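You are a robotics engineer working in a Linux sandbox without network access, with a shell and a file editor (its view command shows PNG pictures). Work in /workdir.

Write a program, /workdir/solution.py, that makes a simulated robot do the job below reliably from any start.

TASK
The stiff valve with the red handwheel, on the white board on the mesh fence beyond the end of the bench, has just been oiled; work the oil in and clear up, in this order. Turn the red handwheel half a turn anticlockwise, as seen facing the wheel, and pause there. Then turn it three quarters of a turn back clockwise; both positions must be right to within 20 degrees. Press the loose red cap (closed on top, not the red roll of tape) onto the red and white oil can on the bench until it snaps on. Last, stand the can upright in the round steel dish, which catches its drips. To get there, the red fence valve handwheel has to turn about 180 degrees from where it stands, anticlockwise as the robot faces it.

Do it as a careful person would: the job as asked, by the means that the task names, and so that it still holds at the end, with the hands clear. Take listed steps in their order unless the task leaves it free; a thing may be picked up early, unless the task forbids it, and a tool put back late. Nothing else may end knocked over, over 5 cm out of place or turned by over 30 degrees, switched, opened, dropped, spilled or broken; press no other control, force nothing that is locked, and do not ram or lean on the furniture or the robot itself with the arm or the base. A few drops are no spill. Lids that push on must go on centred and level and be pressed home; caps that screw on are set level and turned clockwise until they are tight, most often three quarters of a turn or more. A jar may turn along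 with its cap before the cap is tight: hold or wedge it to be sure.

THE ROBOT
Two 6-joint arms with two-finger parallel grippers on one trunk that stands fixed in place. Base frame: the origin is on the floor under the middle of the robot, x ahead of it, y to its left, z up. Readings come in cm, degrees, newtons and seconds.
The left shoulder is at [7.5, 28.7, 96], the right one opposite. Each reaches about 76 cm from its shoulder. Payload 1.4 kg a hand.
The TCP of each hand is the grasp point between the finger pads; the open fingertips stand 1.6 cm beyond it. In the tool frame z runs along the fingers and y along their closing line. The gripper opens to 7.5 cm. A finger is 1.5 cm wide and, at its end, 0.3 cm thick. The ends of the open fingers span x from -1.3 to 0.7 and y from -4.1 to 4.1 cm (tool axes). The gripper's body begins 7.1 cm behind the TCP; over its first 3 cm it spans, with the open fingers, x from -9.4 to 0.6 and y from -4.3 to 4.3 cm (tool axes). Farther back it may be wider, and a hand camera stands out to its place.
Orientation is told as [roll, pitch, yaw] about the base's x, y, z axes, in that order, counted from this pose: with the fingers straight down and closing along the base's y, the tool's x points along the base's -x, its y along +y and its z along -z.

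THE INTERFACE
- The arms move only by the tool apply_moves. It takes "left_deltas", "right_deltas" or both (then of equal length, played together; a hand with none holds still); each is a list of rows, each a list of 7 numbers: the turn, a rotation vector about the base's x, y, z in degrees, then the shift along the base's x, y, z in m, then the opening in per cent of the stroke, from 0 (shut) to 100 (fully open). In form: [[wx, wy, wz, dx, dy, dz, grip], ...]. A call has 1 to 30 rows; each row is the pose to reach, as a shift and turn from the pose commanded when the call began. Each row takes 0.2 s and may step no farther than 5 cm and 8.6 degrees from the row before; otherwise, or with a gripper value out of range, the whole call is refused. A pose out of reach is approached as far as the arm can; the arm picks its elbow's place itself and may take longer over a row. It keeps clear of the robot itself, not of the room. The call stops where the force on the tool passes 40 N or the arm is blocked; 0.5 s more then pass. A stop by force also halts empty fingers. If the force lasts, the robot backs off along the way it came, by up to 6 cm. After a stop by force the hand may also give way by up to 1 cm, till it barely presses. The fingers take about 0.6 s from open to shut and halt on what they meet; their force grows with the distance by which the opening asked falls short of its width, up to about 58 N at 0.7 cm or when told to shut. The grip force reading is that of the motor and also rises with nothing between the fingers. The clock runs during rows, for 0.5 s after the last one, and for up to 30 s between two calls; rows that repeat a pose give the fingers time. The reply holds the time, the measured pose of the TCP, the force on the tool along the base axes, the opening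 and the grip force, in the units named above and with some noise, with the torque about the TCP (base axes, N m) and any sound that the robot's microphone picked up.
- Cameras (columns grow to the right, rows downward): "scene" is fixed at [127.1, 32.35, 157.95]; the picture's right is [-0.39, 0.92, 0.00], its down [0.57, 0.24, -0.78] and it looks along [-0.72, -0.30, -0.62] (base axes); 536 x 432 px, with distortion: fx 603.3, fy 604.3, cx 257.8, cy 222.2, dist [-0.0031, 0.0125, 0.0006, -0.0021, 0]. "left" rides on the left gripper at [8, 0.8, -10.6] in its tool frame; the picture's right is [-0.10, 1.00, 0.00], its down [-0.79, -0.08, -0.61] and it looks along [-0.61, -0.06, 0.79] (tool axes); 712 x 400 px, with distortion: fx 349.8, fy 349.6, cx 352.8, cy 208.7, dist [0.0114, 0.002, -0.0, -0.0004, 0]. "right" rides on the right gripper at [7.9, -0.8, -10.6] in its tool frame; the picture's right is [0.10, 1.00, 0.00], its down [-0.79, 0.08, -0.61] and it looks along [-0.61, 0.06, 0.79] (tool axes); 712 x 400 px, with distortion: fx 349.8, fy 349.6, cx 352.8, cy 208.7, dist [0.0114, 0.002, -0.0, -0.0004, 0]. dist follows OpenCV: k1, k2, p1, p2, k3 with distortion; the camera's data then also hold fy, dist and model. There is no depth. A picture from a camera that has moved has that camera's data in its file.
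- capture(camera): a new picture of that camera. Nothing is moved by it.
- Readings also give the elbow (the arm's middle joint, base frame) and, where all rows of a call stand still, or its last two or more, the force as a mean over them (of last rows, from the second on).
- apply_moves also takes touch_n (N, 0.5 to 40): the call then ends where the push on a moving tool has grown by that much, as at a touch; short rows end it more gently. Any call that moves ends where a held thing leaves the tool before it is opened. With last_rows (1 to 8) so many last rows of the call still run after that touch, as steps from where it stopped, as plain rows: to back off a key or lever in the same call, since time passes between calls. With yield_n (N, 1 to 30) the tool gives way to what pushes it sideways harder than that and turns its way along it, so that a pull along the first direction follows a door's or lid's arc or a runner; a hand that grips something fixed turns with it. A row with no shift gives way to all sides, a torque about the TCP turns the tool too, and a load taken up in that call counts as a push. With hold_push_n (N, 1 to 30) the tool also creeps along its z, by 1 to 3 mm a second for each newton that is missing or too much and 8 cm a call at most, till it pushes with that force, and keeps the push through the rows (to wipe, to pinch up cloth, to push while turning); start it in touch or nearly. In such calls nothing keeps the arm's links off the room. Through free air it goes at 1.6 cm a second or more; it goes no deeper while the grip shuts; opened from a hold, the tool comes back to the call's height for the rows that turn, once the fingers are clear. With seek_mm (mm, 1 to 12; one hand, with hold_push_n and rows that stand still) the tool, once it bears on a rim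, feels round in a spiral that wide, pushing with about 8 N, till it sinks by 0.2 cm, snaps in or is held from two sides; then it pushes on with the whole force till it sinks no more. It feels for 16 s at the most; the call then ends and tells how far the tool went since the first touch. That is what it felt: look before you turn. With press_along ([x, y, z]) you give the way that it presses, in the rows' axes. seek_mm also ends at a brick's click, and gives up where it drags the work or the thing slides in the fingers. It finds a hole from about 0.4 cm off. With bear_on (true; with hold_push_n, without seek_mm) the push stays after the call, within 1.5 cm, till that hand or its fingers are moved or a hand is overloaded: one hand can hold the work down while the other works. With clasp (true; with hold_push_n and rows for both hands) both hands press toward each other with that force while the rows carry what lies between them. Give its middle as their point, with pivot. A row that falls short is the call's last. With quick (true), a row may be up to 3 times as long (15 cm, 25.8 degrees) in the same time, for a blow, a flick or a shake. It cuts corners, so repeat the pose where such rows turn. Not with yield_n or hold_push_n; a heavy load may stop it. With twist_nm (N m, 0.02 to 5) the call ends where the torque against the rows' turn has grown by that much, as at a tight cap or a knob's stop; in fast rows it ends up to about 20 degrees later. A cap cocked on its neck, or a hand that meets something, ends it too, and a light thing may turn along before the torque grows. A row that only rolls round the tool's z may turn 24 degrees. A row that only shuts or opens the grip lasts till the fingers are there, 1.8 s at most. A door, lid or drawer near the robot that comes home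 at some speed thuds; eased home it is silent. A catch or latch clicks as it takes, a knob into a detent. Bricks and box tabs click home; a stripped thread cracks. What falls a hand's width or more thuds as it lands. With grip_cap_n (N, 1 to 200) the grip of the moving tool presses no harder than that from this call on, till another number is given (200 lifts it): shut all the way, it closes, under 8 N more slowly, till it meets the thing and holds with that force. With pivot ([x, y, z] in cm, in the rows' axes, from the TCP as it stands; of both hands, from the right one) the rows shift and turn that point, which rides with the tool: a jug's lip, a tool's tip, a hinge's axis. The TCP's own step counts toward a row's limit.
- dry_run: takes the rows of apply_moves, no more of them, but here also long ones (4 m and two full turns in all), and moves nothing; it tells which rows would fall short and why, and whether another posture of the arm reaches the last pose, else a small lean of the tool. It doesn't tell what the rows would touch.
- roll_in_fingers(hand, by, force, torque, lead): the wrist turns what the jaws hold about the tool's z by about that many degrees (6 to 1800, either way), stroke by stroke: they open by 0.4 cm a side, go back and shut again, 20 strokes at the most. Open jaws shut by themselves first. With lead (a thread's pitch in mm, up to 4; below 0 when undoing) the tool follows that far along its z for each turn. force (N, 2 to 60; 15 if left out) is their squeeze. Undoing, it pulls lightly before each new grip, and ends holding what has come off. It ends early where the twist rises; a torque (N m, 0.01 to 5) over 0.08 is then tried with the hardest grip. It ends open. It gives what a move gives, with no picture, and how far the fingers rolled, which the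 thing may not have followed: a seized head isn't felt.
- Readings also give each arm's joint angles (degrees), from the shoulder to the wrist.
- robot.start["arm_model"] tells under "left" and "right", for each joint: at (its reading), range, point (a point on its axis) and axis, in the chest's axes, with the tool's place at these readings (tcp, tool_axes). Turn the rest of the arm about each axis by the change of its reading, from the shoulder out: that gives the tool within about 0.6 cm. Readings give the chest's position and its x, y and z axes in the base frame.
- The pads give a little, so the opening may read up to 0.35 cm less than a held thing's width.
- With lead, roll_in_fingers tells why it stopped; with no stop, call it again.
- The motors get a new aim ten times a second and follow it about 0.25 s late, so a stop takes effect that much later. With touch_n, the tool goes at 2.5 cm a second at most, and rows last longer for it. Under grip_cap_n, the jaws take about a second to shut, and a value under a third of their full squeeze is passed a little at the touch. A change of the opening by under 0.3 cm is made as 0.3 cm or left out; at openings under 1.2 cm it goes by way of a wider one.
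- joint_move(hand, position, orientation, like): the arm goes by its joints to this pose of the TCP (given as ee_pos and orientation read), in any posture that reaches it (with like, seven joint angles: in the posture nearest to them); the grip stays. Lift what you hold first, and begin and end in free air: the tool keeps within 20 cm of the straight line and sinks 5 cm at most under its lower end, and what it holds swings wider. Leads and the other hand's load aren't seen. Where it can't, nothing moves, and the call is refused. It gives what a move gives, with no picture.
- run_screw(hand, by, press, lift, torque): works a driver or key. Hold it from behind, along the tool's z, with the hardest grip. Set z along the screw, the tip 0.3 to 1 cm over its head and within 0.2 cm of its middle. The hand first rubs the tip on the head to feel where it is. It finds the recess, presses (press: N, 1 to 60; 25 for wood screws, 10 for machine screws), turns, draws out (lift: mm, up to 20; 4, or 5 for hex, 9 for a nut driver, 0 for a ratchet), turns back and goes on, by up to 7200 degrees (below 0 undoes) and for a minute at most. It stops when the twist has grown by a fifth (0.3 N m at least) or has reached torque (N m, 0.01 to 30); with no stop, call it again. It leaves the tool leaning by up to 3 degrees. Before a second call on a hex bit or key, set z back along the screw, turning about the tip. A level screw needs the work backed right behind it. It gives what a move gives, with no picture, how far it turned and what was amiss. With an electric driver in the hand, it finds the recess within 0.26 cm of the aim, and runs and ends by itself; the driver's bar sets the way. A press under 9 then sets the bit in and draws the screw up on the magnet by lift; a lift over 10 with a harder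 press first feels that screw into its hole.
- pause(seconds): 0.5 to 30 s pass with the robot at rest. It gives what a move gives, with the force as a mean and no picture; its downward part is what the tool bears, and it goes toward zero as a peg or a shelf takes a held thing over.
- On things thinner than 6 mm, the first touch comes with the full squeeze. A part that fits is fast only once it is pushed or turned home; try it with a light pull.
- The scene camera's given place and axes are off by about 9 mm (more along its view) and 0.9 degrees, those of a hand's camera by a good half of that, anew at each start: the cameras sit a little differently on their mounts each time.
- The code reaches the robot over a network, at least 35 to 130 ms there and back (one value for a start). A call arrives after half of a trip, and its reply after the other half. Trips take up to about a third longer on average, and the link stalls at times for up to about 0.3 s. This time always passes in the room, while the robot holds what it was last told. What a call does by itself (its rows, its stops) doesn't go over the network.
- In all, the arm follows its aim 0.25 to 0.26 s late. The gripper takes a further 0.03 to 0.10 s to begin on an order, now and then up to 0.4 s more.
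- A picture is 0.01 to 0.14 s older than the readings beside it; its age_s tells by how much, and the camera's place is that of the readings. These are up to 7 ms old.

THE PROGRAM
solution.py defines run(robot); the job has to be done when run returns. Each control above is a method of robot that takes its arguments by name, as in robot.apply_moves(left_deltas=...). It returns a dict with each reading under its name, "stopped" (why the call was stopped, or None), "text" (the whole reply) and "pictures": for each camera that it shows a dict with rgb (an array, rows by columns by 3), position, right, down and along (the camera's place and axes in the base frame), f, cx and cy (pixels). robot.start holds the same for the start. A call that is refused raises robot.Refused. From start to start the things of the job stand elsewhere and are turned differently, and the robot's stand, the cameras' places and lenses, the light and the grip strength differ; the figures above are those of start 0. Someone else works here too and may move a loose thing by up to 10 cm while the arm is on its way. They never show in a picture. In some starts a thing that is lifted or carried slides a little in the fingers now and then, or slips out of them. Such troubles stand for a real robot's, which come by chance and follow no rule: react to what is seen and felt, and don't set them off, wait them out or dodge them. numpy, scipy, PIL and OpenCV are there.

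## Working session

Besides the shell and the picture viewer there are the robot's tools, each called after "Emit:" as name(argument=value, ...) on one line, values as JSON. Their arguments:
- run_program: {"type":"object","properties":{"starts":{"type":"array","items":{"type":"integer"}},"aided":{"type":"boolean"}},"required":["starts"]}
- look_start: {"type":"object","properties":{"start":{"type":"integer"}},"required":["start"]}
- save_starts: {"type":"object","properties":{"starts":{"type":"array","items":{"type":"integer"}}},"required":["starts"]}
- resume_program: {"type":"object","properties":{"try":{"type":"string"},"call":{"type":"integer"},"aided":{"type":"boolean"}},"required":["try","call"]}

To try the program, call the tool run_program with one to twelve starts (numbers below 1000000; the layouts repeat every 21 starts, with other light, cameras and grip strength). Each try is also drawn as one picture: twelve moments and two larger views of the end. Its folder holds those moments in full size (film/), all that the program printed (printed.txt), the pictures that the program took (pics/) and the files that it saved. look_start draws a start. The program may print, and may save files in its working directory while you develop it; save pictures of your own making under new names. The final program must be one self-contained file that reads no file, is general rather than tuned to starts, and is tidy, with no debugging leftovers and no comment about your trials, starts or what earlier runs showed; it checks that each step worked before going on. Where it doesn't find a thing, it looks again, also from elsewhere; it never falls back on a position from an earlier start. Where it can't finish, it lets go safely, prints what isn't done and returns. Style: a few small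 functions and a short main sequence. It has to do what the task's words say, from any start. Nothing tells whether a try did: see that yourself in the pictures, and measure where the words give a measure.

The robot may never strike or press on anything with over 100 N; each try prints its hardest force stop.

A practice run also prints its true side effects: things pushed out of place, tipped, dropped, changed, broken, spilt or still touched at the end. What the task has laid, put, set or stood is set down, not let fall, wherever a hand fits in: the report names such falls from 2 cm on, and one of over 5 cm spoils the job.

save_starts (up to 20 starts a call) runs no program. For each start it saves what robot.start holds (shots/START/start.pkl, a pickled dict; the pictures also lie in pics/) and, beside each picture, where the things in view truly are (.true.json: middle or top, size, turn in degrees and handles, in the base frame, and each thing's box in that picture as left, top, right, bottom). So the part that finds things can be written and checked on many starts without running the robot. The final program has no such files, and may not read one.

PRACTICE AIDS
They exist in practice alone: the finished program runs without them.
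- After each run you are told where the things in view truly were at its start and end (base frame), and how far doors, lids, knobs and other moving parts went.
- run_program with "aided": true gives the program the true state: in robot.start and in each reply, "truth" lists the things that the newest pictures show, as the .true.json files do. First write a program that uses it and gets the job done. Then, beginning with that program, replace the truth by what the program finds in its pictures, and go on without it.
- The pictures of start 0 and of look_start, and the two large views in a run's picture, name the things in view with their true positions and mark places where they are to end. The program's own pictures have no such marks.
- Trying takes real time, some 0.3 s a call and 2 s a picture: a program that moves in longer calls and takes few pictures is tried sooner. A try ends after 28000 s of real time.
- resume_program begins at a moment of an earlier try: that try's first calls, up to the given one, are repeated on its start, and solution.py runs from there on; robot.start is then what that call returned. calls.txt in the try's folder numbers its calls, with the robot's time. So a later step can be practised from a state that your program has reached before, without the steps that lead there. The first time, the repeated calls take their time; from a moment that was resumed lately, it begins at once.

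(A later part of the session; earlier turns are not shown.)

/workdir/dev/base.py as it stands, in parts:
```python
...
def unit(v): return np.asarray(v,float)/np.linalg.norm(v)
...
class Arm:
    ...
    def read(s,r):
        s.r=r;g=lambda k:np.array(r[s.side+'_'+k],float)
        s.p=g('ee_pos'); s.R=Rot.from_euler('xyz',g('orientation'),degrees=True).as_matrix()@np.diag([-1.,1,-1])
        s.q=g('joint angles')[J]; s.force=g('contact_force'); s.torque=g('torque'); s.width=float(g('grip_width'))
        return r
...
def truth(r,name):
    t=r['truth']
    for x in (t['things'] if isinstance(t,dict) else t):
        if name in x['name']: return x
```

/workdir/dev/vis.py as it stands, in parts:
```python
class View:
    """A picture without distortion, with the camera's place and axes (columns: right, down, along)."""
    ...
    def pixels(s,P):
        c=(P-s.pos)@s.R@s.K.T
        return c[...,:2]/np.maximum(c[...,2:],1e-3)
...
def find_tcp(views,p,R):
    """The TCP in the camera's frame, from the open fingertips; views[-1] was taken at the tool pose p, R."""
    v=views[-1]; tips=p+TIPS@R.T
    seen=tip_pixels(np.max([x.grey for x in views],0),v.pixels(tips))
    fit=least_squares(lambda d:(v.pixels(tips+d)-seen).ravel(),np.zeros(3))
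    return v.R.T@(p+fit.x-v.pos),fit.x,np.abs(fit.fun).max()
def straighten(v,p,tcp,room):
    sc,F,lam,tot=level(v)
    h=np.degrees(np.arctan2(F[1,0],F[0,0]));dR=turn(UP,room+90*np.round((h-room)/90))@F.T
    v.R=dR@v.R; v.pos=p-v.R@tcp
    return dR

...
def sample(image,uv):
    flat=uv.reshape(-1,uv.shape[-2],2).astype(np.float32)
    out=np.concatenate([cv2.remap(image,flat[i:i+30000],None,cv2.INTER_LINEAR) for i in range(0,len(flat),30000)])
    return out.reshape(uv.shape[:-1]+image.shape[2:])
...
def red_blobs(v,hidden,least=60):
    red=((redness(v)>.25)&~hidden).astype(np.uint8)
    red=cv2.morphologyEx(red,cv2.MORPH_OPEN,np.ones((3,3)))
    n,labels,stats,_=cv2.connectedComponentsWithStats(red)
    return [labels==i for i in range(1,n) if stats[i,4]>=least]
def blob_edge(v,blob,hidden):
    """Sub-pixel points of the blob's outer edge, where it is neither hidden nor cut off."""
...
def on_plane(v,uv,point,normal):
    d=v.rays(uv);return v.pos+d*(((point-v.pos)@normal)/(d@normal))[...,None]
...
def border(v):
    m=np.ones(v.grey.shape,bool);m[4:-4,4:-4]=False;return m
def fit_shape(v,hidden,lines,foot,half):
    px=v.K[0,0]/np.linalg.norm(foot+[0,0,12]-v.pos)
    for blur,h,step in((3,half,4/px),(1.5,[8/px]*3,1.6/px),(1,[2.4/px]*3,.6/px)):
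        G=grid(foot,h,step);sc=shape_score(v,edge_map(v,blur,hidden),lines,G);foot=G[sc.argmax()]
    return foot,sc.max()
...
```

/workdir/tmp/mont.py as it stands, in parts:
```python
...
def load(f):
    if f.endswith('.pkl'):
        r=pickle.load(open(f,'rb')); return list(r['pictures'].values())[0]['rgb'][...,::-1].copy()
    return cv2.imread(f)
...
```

Emit:
run_program(starts=[0,1,2,3,4,5,6,7,8,9,11], aided=true)

```text
start 0: the program ran to its end; ended at 10 s after 11 calls; force stops 0; side effects: none; picture: runs/014_start0/film.png
truly, at the start (base frame, cm): red fence valve handwheel middle [44.5, -41.9, 68.4], turned to 360.0 degrees (shut 0.0, open 1440.0); penetrating oil can middle [57.3, 8.3, 80.1], turned 115.0 degrees; steel parts dish middle [47.7, 17.3, 74.1], turned 135.0 degrees; red tie tab middle [56.1, -43.7, 76.9], turned to -0.0 degrees (shut 0.0, open 25.0)
truly, at the end (base frame, cm): red fence valve handwheel middle [44.5, -41.9, 68.4], turned to 360.0 degrees (shut 0.0, open 1440.0); penetrating oil can middle [57.3, 8.3, 80.1], turned 115.0 degrees; steel parts dish middle [47.7, 17.3, 74.1], turned 135.0 degrees; copper elbow middle [60.1, 46.0, 73.2], turned 135.0 degrees
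truly, parts that move: red fence valve handwheel turns from 0 (shut) to 1440 (open) degrees: 360 at the start, 360 to 360 on the way, 360 at the end; red tie tab turns from 0 (shut) to 25 (open) degrees: -0 at the start, -0 to -0 on the way, -0 at the end
[ 9. -6. 92. 76. 89. -2.] [ 35.   9.  75.  75.  85. -14.] [-0.04999995 -0.26000001 -0.24999992] [ 0.06 -0.33  0.07]

start 1: the program ran to its end; ended at 10 s after 11 calls; force stops 0; side effects: none; picture: runs/014_start1/film.png
truly, at the start (base frame, cm): red fence valve handwheel middle [44.5, -27.8, 68.4], turned to 360.0 degrees (shut 0.0, open 1440.0); penetrating oil can middle [64.4, 31.3, 80.1], turned -114.0 degrees; steel parts dish middle [45.7, 33.7, 74.1], turned -46.0 degrees; red tie tab middle [56.1, -29.5, 76.9], turned to -0.0 degrees (shut 0.0, open 25.0)
truly, at the end (base frame, cm): red fence valve handwheel middle [44.5, -27.8, 68.4], turned to 360.0 degrees (shut 0.0, open 1440.0); penetrating oil can middle [64.4, 31.3, 80.1], turned -114.0 degrees; steel parts dish middle [45.7, 33.7, 74.1], turned -46.0 degrees; lid middle [70.0, 12.0, 74.3], turned 135.0 degrees; red tie tab middle [56.1, -29.5, 76.9], turned to -0.0 degrees (shut 0.0, open 25.0)
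truly, parts that move: red fence valve handwheel turns from 0 (shut) to 1440 (open) degrees: 360 at the start, 360 to 360 on the way, 360 at the end; red tie tab turns from 0 (shut) to 25 (open) degrees: -0 at the start, -0 to -0 on the way, -0 at the end; yellow cable tie tail turns from 0 (shut) to 30 (open) degrees: -0 at the start, -0 to -0 on the way, -0 at the end
[ 9. -6. 92. 77. 89. -3.] [ 35.  10.  76.  75.  86. -14.] [-0.05999995  0.10999999 -0.31999992] [-9.99999939e-03 -2.10000000e-01  9.04208264e-10]

start 2: the program ran to its end; ended at 10 s after 11 calls; force stops 0; side effects: none; picture: runs/014_start2/film.png
truly, at the start (base frame, cm): red fence valve handwheel middle [40.9, -38.4, 68.4], turned to 360.0 degrees (shut 0.0, open 1440.0); penetrating oil can middle [57.2, 11.1, 80.1], turned -42.0 degrees; steel parts dish middle [52.8, 28.3, 74.1], turned -56.0 degrees; red tie tab middle [52.5, -40.2, 76.9], turned to -0.0 degrees (shut 0.0, open 25.0); lid middle [66.5, 1.4, 74.3], turned 135.0 degrees
truly, at the end (base frame, cm): red fence valve handwheel middle [40.9, -38.4, 68.4], turned to 360.0 degrees (shut 0.0, open 1440.0); penetrating oil can middle [57.2, 11.1, 80.1], turned -42.0 degrees; steel parts dish middle [52.8, 28.3, 74.1], turned -56.0 degrees; lid middle [66.5, 1.4, 74.3], turned 135.0 degrees; white valve adapter middle [70.1, 39.0, 74.8], turned -150.0 degrees; copper elbow middle [56.6, 49.5, 73.2], turned 135.0 degrees; brass test port cap middle [79.3, 8.3, 78.9], turned 135.0 degrees
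truly, parts that move: red fence valve handwheel turns from 0 (shut) to 1440 (open) degrees: 360 at the start, 360 to 360 on the way, 360 at the end; red tie tab turns from 0 (shut) to 25 (open) degrees: -0 at the start, -0 to -0 on the way, -0 at the end; yellow cable tie tail turns from 0 (shut) to 30 (open) degrees: -0 at the start, -0 to -0 on the way, -0 at the end
[ 9. -6. 91. 77. 89. -3.] [ 34.  10.  75.  75.  85. -14.] [-0.05999995 -0.01000001 -0.00999992] [ 0.09 -0.27  0.07]

start 3: the program ran to its end; ended at 10 s after 11 calls; force stops 0; side effects: none; picture: runs/014_start3/film.png
truly, at the start (base frame, cm): red fence valve handwheel middle [44.5, -34.8, 68.4], turned to 360.0 degrees (shut 0.0, open 1440.0); penetrating oil can middle [60.5, 15.5, 80.1], turned -113.0 degrees; steel parts dish middle [48.2, 31.2, 74.1], turned 101.0 degrees; red tie tab middle [56.1, -36.6, 76.9], turned to -0.0 degrees (shut 0.0, open 25.0)
truly, at the end (base frame, cm): red fence valve handwheel middle [44.5, -34.8, 68.4], turned to 360.0 degrees (shut 0.0, open 1440.0); penetrating oil can middle [60.5, 15.5, 80.1], turned -113.0 degrees; steel parts dish middle [48.2, 31.2, 74.1], turned 101.0 degrees; lid middle [70.0, 4.9, 74.3], turned 135.0 degrees; red tie tab middle [56.1, -36.6, 76.9], turned to -0.0 degrees (shut 0.0, open 25.0)
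truly, parts that move: red fence valve handwheel turns from 0 (shut) to 1440 (open) degrees: 360 at the start, 360 to 360 on the way, 360 at the end; red tie tab turns from 0 (shut) to 25 (open) degrees: -0 at the start, -0 to -0 on the way, -0 at the end; yellow cable tie tail turns from 0 (shut) to 30 (open) degrees: -0 at the start, -0 to -0 on the way, -0 at the end
[ 9. -6. 91. 77. 89. -3.] [ 35.  10.  75.  75.  86. -14.] [ 0.15000005  0.09999999 -0.02999992] [-0.03 -0.1   0.01]

start 4: the program ran to its end; ended at 10 s after 11 calls; force stops 0; side effects: none; picture: runs/014_start4/film.png
truly, at the start (base frame, cm): red fence valve handwheel middle [44.5, -34.8, 68.4], turned to 360.0 degrees (shut 0.0, open 1440.0); penetrating oil can middle [65.1, 11.2, 80.1], turned 135.0 degrees; steel parts dish middle [53.1, 36.3, 74.1], turned -22.0 degrees; red tie tab middle [56.1, -36.6, 76.9], turned to -0.0 degrees (shut 0.0, open 25.0)
truly, at the end (base frame, cm): red fence valve handwheel middle [44.5, -34.8, 68.4], turned to 360.0 degrees (shut 0.0, open 1440.0); penetrating oil can middle [65.1, 11.2, 80.1], turned 135.0 degrees; steel parts dish middle [53.1, 36.3, 74.1], turned -22.0 degrees; lid middle [70.0, 4.9, 74.3], turned 135.0 degrees; red tie tab middle [56.1, -36.6, 76.9], turned to -0.0 degrees (shut 0.0, open 25.0)
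truly, parts that move: red fence valve handwheel turns from 0 (shut) to 1440 (open) degrees: 360 at the start, 360 to 360 on the way, 360 at the end; red tie tab turns from 0 (shut) to 25 (open) degrees: -0 at the start, -0 to -0 on the way, -0 at the end; yellow cable tie tail turns from 0 (shut) to 30 (open) degrees: -0 at the start, -0 to -0 on the way, -0 at the end
[ 9. -6. 92. 77. 89. -3.] [ 35.   9.  76.  75.  85. -14.] [-0.15999995 -0.03000001 -0.26999991] [-0.1  -0.17 -0.04]

start 5: the program ran to its end; ended at 10 s after 11 calls; force stops 0; side effects: none; picture: runs/014_start5/film.png
truly, at the start (base frame, cm): red fence valve handwheel middle [44.5, -27.8, 68.4], turned to 360.0 degrees (shut 0.0, open 1440.0); penetrating oil can middle [62.3, 26.4, 80.1], turned -33.0 degrees; steel parts dish middle [51.9, 43.6, 74.1], turned -104.0 degrees; red tie tab middle [56.1, -29.5, 76.9], turned to -0.0 degrees (shut 0.0, open 25.0)
truly, at the end (base frame, cm): penetrating oil can middle [62.3, 26.4, 80.1], turned -33.0 degrees; steel parts dish middle [51.9, 43.6, 74.1], turned -104.0 degrees; lid middle [70.0, 12.0, 74.3], turned 135.0 degrees; red tie tab middle [56.1, -29.5, 76.9], turned to -0.0 degrees (shut 0.0, open 25.0)
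truly, parts that move: red fence valve handwheel turns from 0 (shut) to 1440 (open) degrees: 360 at the start, 360 to 360 on the way, 360 at the end; red tie tab turns from 0 (shut) to 25 (open) degrees: -0 at the start, -0 to -0 on the way, -0 at the end; yellow cable tie tail turns from 0 (shut) to 30 (open) degrees: -0 at the start, -0 to -0 on the way, -0 at the end
[ 9. -6. 91. 77. 89. -3.] [ 35.   9.  76.  75.  85. -14.] [ 0.06000005 -0.02000001 -0.09999992] [-0.12 -0.26 -0.06]

start 6: the program ran to its end; ended at 10 s after 11 calls; force stops 0; side effects: none; picture: runs/014_start6/film.png
truly, at the start (base frame, cm): red fence valve handwheel middle [40.9, -31.3, 68.4], turned to 360.0 degrees (shut 0.0, open 1440.0); penetrating oil can middle [60.5, 15.8, 80.1], turned 135.0 degrees; steel parts dish middle [48.8, 25.9, 74.1], turned -50.0 degrees; red tie tab middle [52.5, -33.1, 76.9], turned to -0.0 degrees (shut 0.0, open 25.0); lid middle [66.5, 8.5, 74.3], turned 135.0 degrees
truly, at the end (base frame, cm): red fence valve handwheel middle [40.9, -31.3, 68.4], turned to 360.0 degrees (shut 0.0, open 1440.0); penetrating oil can middle [60.5, 15.8, 80.1], turned 135.0 degrees; steel parts dish middle [48.8, 25.9, 74.1], turned -50.0 degrees; lid middle [66.5, 8.5, 74.3], turned 135.0 degrees; red tie tab middle [52.5, -33.1, 76.9], turned to -0.0 degrees (shut 0.0, open 25.0); brass test port cap middle [79.3, 15.4, 78.9], turned 135.0 degrees
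truly, parts that move: red fence valve handwheel turns from 0 (shut) to 1440 (open) degrees: 360 at the start, 360 to 360 on the way, 360 at the end; red tie tab turns from 0 (shut) to 25 (open) degrees: -0 at the start, -0 to -0 on the way, -0 at the end; yellow cable tie tail turns from 0 (shut) to 30 (open) degrees: -0 at the start, -0 to -0 on the way, -0 at the end
[ 9. -6. 91. 77. 89. -3.] [ 35.   9.  76.  75.  85. -14.] [ 0.09000005 -0.04000001 -0.06999992] [-0.06 -0.22  0.02]

start 7: the program ran to its end; ended at 10 s after 11 calls; force stops 0; side effects: none; picture: runs/014_start7/film.png
truly, at the start (base frame, cm): red fence valve handwheel middle [44.5, -27.8, 68.4], turned to 360.0 degrees (shut 0.0, open 1440.0); penetrating oil can middle [60.7, 22.6, 80.1], turned 130.0 degrees; steel parts dish middle [50.7, 36.3, 74.1], turned -117.0 degrees; red tie tab middle [56.1, -29.5, 76.9], turned to -0.0 degrees (shut 0.0, open 25.0)
truly, at the end (base frame, cm): red fence valve handwheel middle [44.5, -27.8, 68.4], turned to 360.0 degrees (shut 0.0, open 1440.0); penetrating oil can middle [60.7, 22.6, 80.1], turned 130.0 degrees; steel parts dish middle [50.7, 36.3, 74.1], turned -117.0 degrees; lid middle [70.0, 12.0, 74.3], turned 135.0 degrees; red tie tab middle [56.1, -29.5, 76.9], turned to -0.0 degrees (shut 0.0, open 25.0)
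truly, parts that move: red fence valve handwheel turns from 0 (shut) to 1440 (open) degrees: 360 at the start, 360 to 360 on the way, 360 at the end; red tie tab turns from 0 (shut) to 25 (open) degrees: -0 at the start, -0 to -0 on the way, -0 at the end; yellow cable tie tail turns from 0 (shut) to 30 (open) degrees: -0 at the start, -0 to -0 on the way, -0 at the end
[ 9. -6. 91. 77. 89. -3.] [ 35.  10.  75.  76.  85. -14.] [ 0.11000005 -0.04000001 -0.08999992] [ 0.03 -0.25  0.02]

start 8: the program ran to its end; ended at 9 s after 11 calls; force stops 0; side effects: none; picture: runs/014_start8/film.png
truly, at the start (base frame, cm): red fence valve handwheel middle [44.5, -27.8, 68.4], turned to 360.0 degrees (shut 0.0, open 1440.0); penetrating oil can middle [63.3, 24.8, 80.1], turned -87.0 degrees; steel parts dish middle [57.1, 37.6, 74.1], turned -45.0 degrees; red tie tab middle [56.1, -29.5, 76.9], turned to -0.0 degrees (shut 0.0, open 25.0)
truly, at the end (base frame, cm): red fence valve handwheel middle [44.5, -27.8, 68.4], turned to 360.0 degrees (shut 0.0, open 1440.0); penetrating oil can middle [63.3, 24.8, 80.1], turned -87.0 degrees; steel parts dish middle [57.1, 37.6, 74.1], turned -45.0 degrees; lid middle [70.0, 12.0, 74.3], turned 135.0 degrees; red tie tab middle [56.1, -29.5, 76.9], turned to -0.0 degrees (shut 0.0, open 25.0)
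truly, parts that move: red fence valve handwheel turns from 0 (shut) to 1440 (open) degrees: 360 at the start, 360 to 360 on the way, 360 at the end; red tie tab turns from 0 (shut) to 25 (open) degrees: -0 at the start, -0 to -0 on the way, -0 at the end; yellow cable tie tail turns from 0 (shut) to 30 (open) degrees: -0 at the start, -0 to -0 on the way, -0 at the end
[ 9. -6. 91. 77. 89. -3.] [ 35.  10.  75.  76.  85. -14.] [-0.03999995 -0.15000001 -0.03999992] [ 0.06 -0.13  0.11]

start 9: the program ran to its end; ended at 10 s after 11 calls; force stops 0; side effects: none; picture: runs/014_start9/film.png
truly, at the start (base frame, cm): red fence valve handwheel middle [40.9, -38.4, 68.4], turned to 360.0 degrees (shut 0.0, open 1440.0); penetrating oil can middle [53.0, 16.8, 80.1], turned 142.0 degrees; steel parts dish middle [46.2, 30.4, 74.1], turned 36.0 degrees; red tie tab middle [52.5, -40.2, 76.9], turned to -0.0 degrees (shut 0.0, open 25.0)
truly, at the end (base frame, cm): red fence valve handwheel middle [40.9, -38.4, 68.4], turned to 360.0 degrees (shut 0.0, open 1440.0); penetrating oil can middle [53.0, 16.8, 80.1], turned 142.0 degrees; steel parts dish middle [46.2, 30.4, 74.1], turned 36.0 degrees; lid middle [66.5, 1.4, 74.3], turned 135.0 degrees; white valve adapter middle [69.7, 38.6, 74.8], turned -150.0 degrees; copper elbow middle [56.6, 49.5, 73.2], turned 135.0 degrees; brass test port cap middle [79.3, 8.3, 78.9], turned 135.0 degrees
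truly, parts that move: red fence valve handwheel turns from 0 (shut) to 1440 (open) degrees: 360 at the start, 360 to 360 on the way, 360 at the end; red tie tab turns from 0 (shut) to 25 (open) degrees: -0 at the start, -0 to -0 on the way, -0 at the end; yellow cable tie tail turns from 0 (shut) to 30 (open) degrees: -0 at the start, -0 to -0 on the way, -0 at the end
[ 9. -6. 91. 77. 89. -3.] [ 35.  10.  75.  75.  85. -14.] [-0.02999995 -0.05000001 -0.04999992] [ 0.12 -0.17  0.01]

start 11: the program ran to its end; ended at 11 s after 11 calls; force stops 0; side effects: none; picture: runs/014_start11/film.png
truly, at the start (base frame, cm): red fence valve handwheel middle [44.5, -34.8, 68.4], turned to 360.0 degrees (shut 0.0, open 1440.0); penetrating oil can middle [64.4, 12.0, 80.1], turned 135.0 degrees; steel parts dish middle [54.6, 35.8, 74.1], turned -113.0 degrees
truly, at the end (base frame, cm): red fence valve handwheel middle [44.5, -34.8, 68.4], turned to 360.0 degrees (shut 0.0, open 1440.0); penetrating oil can middle [64.4, 12.0, 80.1], turned 135.0 degrees; steel parts dish middle [54.6, 35.8, 74.1], turned -113.0 degrees; lid middle [70.0, 4.9, 74.3], turned 135.0 degrees
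truly, parts that move: red fence valve handwheel turns from 0 (shut) to 1440 (open) degrees: 360 at the start, 360 to 360 on the way, 360 at the end; red tie tab turns from 0 (shut) to 25 (open) degrees: -0 at the start, -0 to -0 on the way, -0 at the end; yellow cable tie tail turns from 0 (shut) to 30 (open) degrees: -0 at the start, -0 to -0 on the way, -0 at the end
[ 9. -6. 91. 77. 89. -3.] [ 35.   9.  76.  75.  85. -14.] [ 0.01000005 -0.05000001 -0.05999992] [ 6.01929173e-10 -2.60000000e-01  4.00000009e-02]
```

```bash
cd /workdir; cat > tmp/t10.py <<'E'
import pickle,cv2,numpy as np,sys
rows=[]
for s in sys.argv[1:]:
    d=pickle.load(open(f'runs/014_start{s}/data.pkl','rb'))
    ims=[cv2.resize(x['pic']['rgb'][...,::-1],None,fx=280/x['pic']['rgb'].shape[0],fy=280/x['pic']['rgb'].shape[0],interpolation=cv2.INTER_AREA) for x in d['shots'][:4]]
    rows.append(np.hstack(ims))
w=min(r.shape[1] for r in rows)
cv2.imwrite('tmp/m.png',np.vstack([r[:,:w] for r in rows]))
E
python tmp/t10.py 0 4 5 9
```

```text
(no output)
```

View /workdir/tmp/m.png

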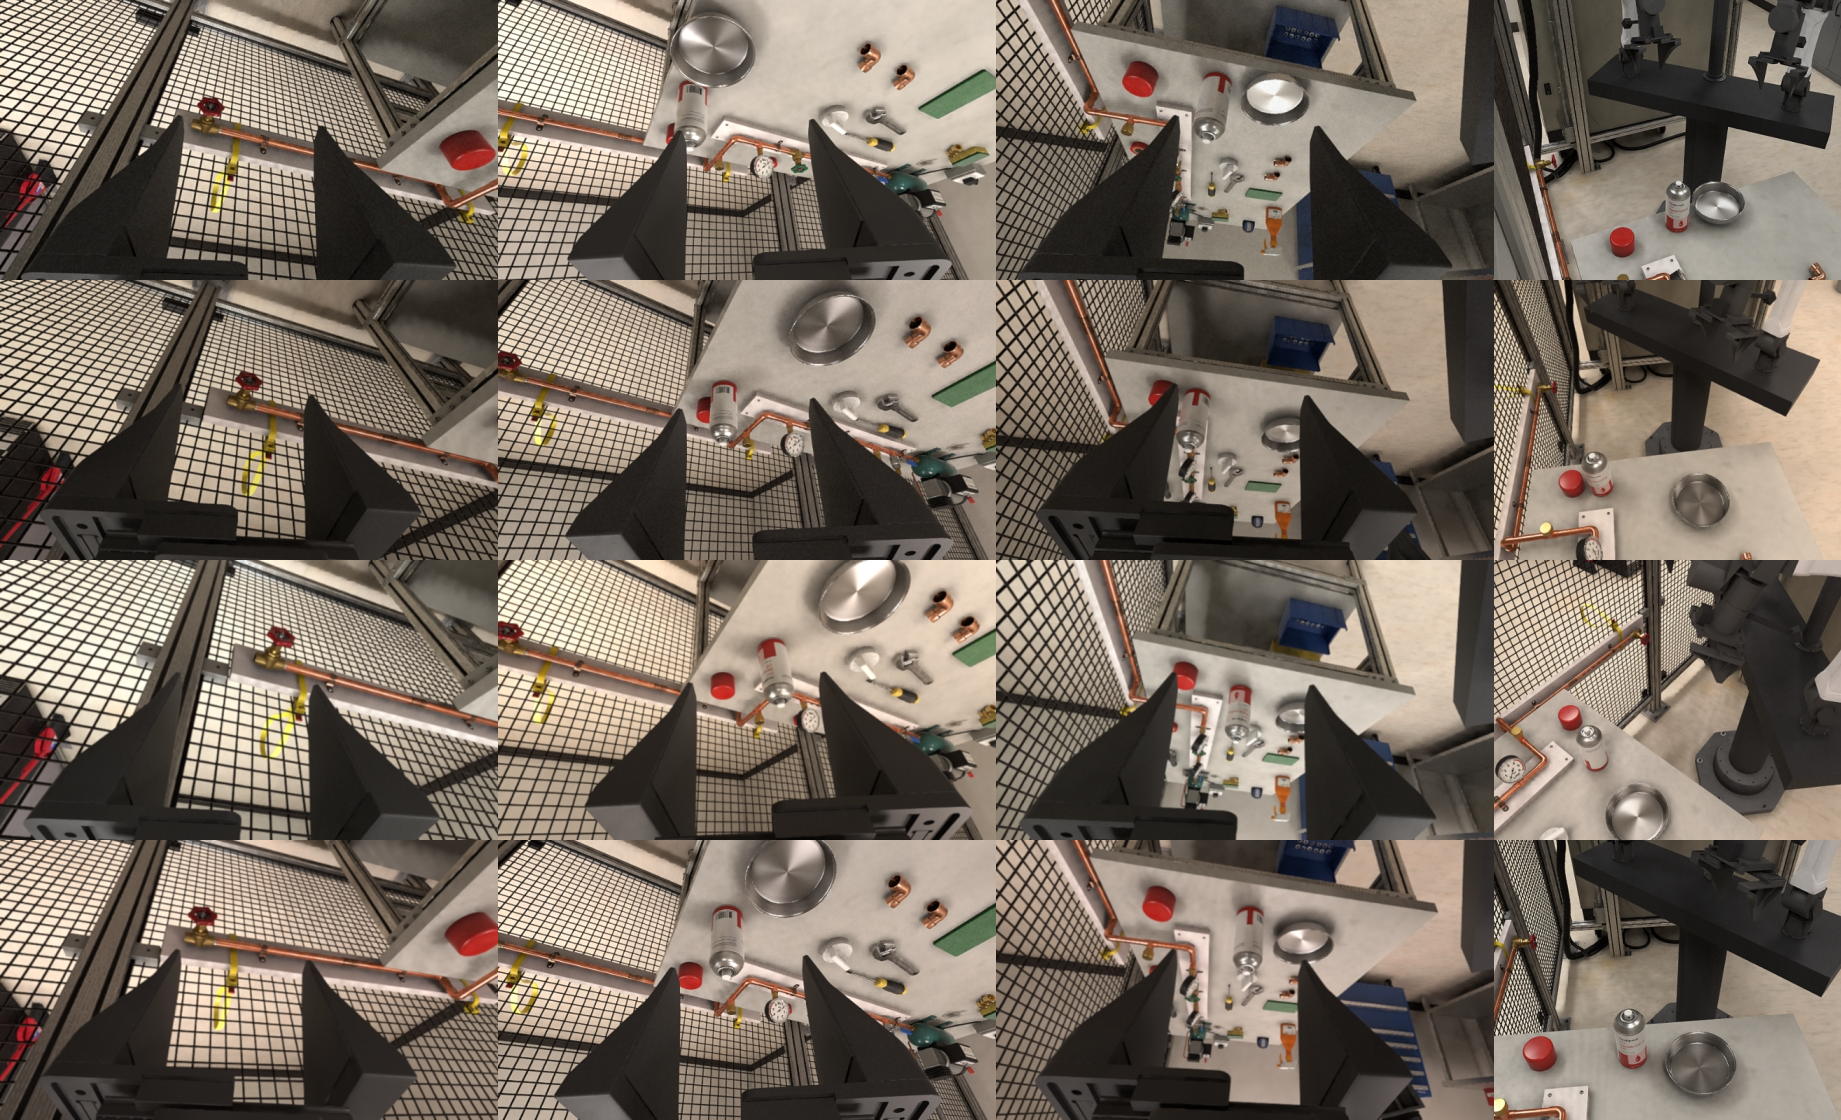

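```bash
cd /workdir; cat > tmp/t11.py <<'E'
exec(open('dev/base.py').read());exec(open('dev/vis.py').read())
rows=[]
for s in (4,2,8):
    d=pickle.load(open(f'runs/014_start{s}/data.pkl','rb'));ims=[]
    for k in (1,3):
        x=d['shots'][k];v=View(x['pic']);dish=np.array(truth(x,'dish')['centre'])-[0,0,2.1]
        if k==1:
            tcp=find_tcp([View(d['start']['pictures']['left']),v],x['p'],x['R'])[0];straighten(v,x['p'],tcp,45)
        f,sc=fit_shape(v,np.zeros(v.grey.shape,bool),dish_lines,dish,[3,3,0]);print(s,k,f-dish,sc)
        for h in (0.2,4.15):
            g=np.arange(-10,10,.05);P=np.stack([*np.meshgrid(f[0]+g,f[1]+g),np.full((400,400),f[2]+h)],-1)
            im=sample(v.rgb,v.pixels(P))[...,::-1].copy()
            for r in ((5,6,7) if h<1 else (7.35,)):
                for a in np.radians(np.arange(0,360,10)): cv2.circle(im,(int(200+20*r*np.cos(a)),int(200+20*r*np.sin(a))),1,(0,255,0),-1)
            ims.append(im)
    rows.append(np.hstack(ims))
cv2.imwrite('tmp/m.png',np.vstack(rows))
# wheel profile
for n in ('w07','w08','w12','w00'):
    r=pickle.load(open(f'runs/006_start19/{n}.pkl','rb'));v=View(r['pictures']['right'])
    b=max(red_blobs(v,border(v)),key=np.sum);pts=blob_edge(v,b,border(v));straighten(v,v.pos,np.zeros(3),45)
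    nn=unit([1,-1,0]);P=on_plane(v,pts,v.pos+nn*13,nn);xy=np.c_[P@unit([1,1,0]),P[:,2]];c=xy.mean(0)
    a=np.arctan2(*(xy-c).T[::-1]);rr=np.linalg.norm(xy-c,axis=1)
    A=np.column_stack([np.ones_like(a)]+[f(k*a) for k in(1,2,6,12,18) for f in(np.cos,np.sin)]);co=np.linalg.lstsq(A,rr,rcond=None)[0]
    z=co[1::2]+1j*co[2::2];ph=np.angle(z[2])
    print(n,truth(r,'handwheel')['now'],co[0],np.abs(z)/co[0]*100,np.degrees(ph)/6,np.degrees(np.angle(z[3:]*np.exp(-1j*ph*np.array([2,3])))),np.std(rr-A@co),(np.array(truth(r,'handwheel')['centre'])-v.pos)@nn)
print(truth(r,'handwheel'))
E
python tmp/t11.py
```

```text
4 1 [-0.3  -0.08  0.43] 0.4731915678661408
4 3 [-0.32  0.1  -0.13] 0.4876742048589738
2 1 [ 0.51  0.07 -0.82] 0.4964824632930925
2 3 [0.68 0.24 0.74] 0.41542157535419755
8 1 [ 0.77  0.32 -1.38] 0.4259056965560812
8 3 [0.53 0.53 1.39] 0.4686750078639749
w07 418.1 2.347960566319452 [2.2  0.73 8.28 2.27 0.22] -10.421507317865059 [ 2.58 66.49] 0.025486521674908922 12.8622723497833
w08 418.1 2.3087980337547194 [1.55 0.84 8.09 2.45 0.22] -10.267215836339295 [-2.5  -8.09] 0.021871712717584313 12.975409434773148
w12 390.3 2.3311216906093586 [3.84 0.62 7.87 2.54 0.37] 17.767812567413248 [ -3.17 -22.84] 0.03921054092195583 12.833988078535835
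w00 360.0 1.7895147010481156 [3.78 0.67 7.37 2.03 0.47] -12.287230865252644 [-1.75 80.43] 0.03310804667943636 17.161481579397506
{'name': 'red fence valve handwheel', 'centre': [40.9, -31.3, 68.4], 'handles': [[40.9, -31.3, 68.4]], 'moves': 'turns', 'axis': [-0.71, 0.71, 0.0], 'pivot': [40.9, -31.3, 68.4], 'now': 360.0, 'shut_open': [0.0, 1440.0]}
```

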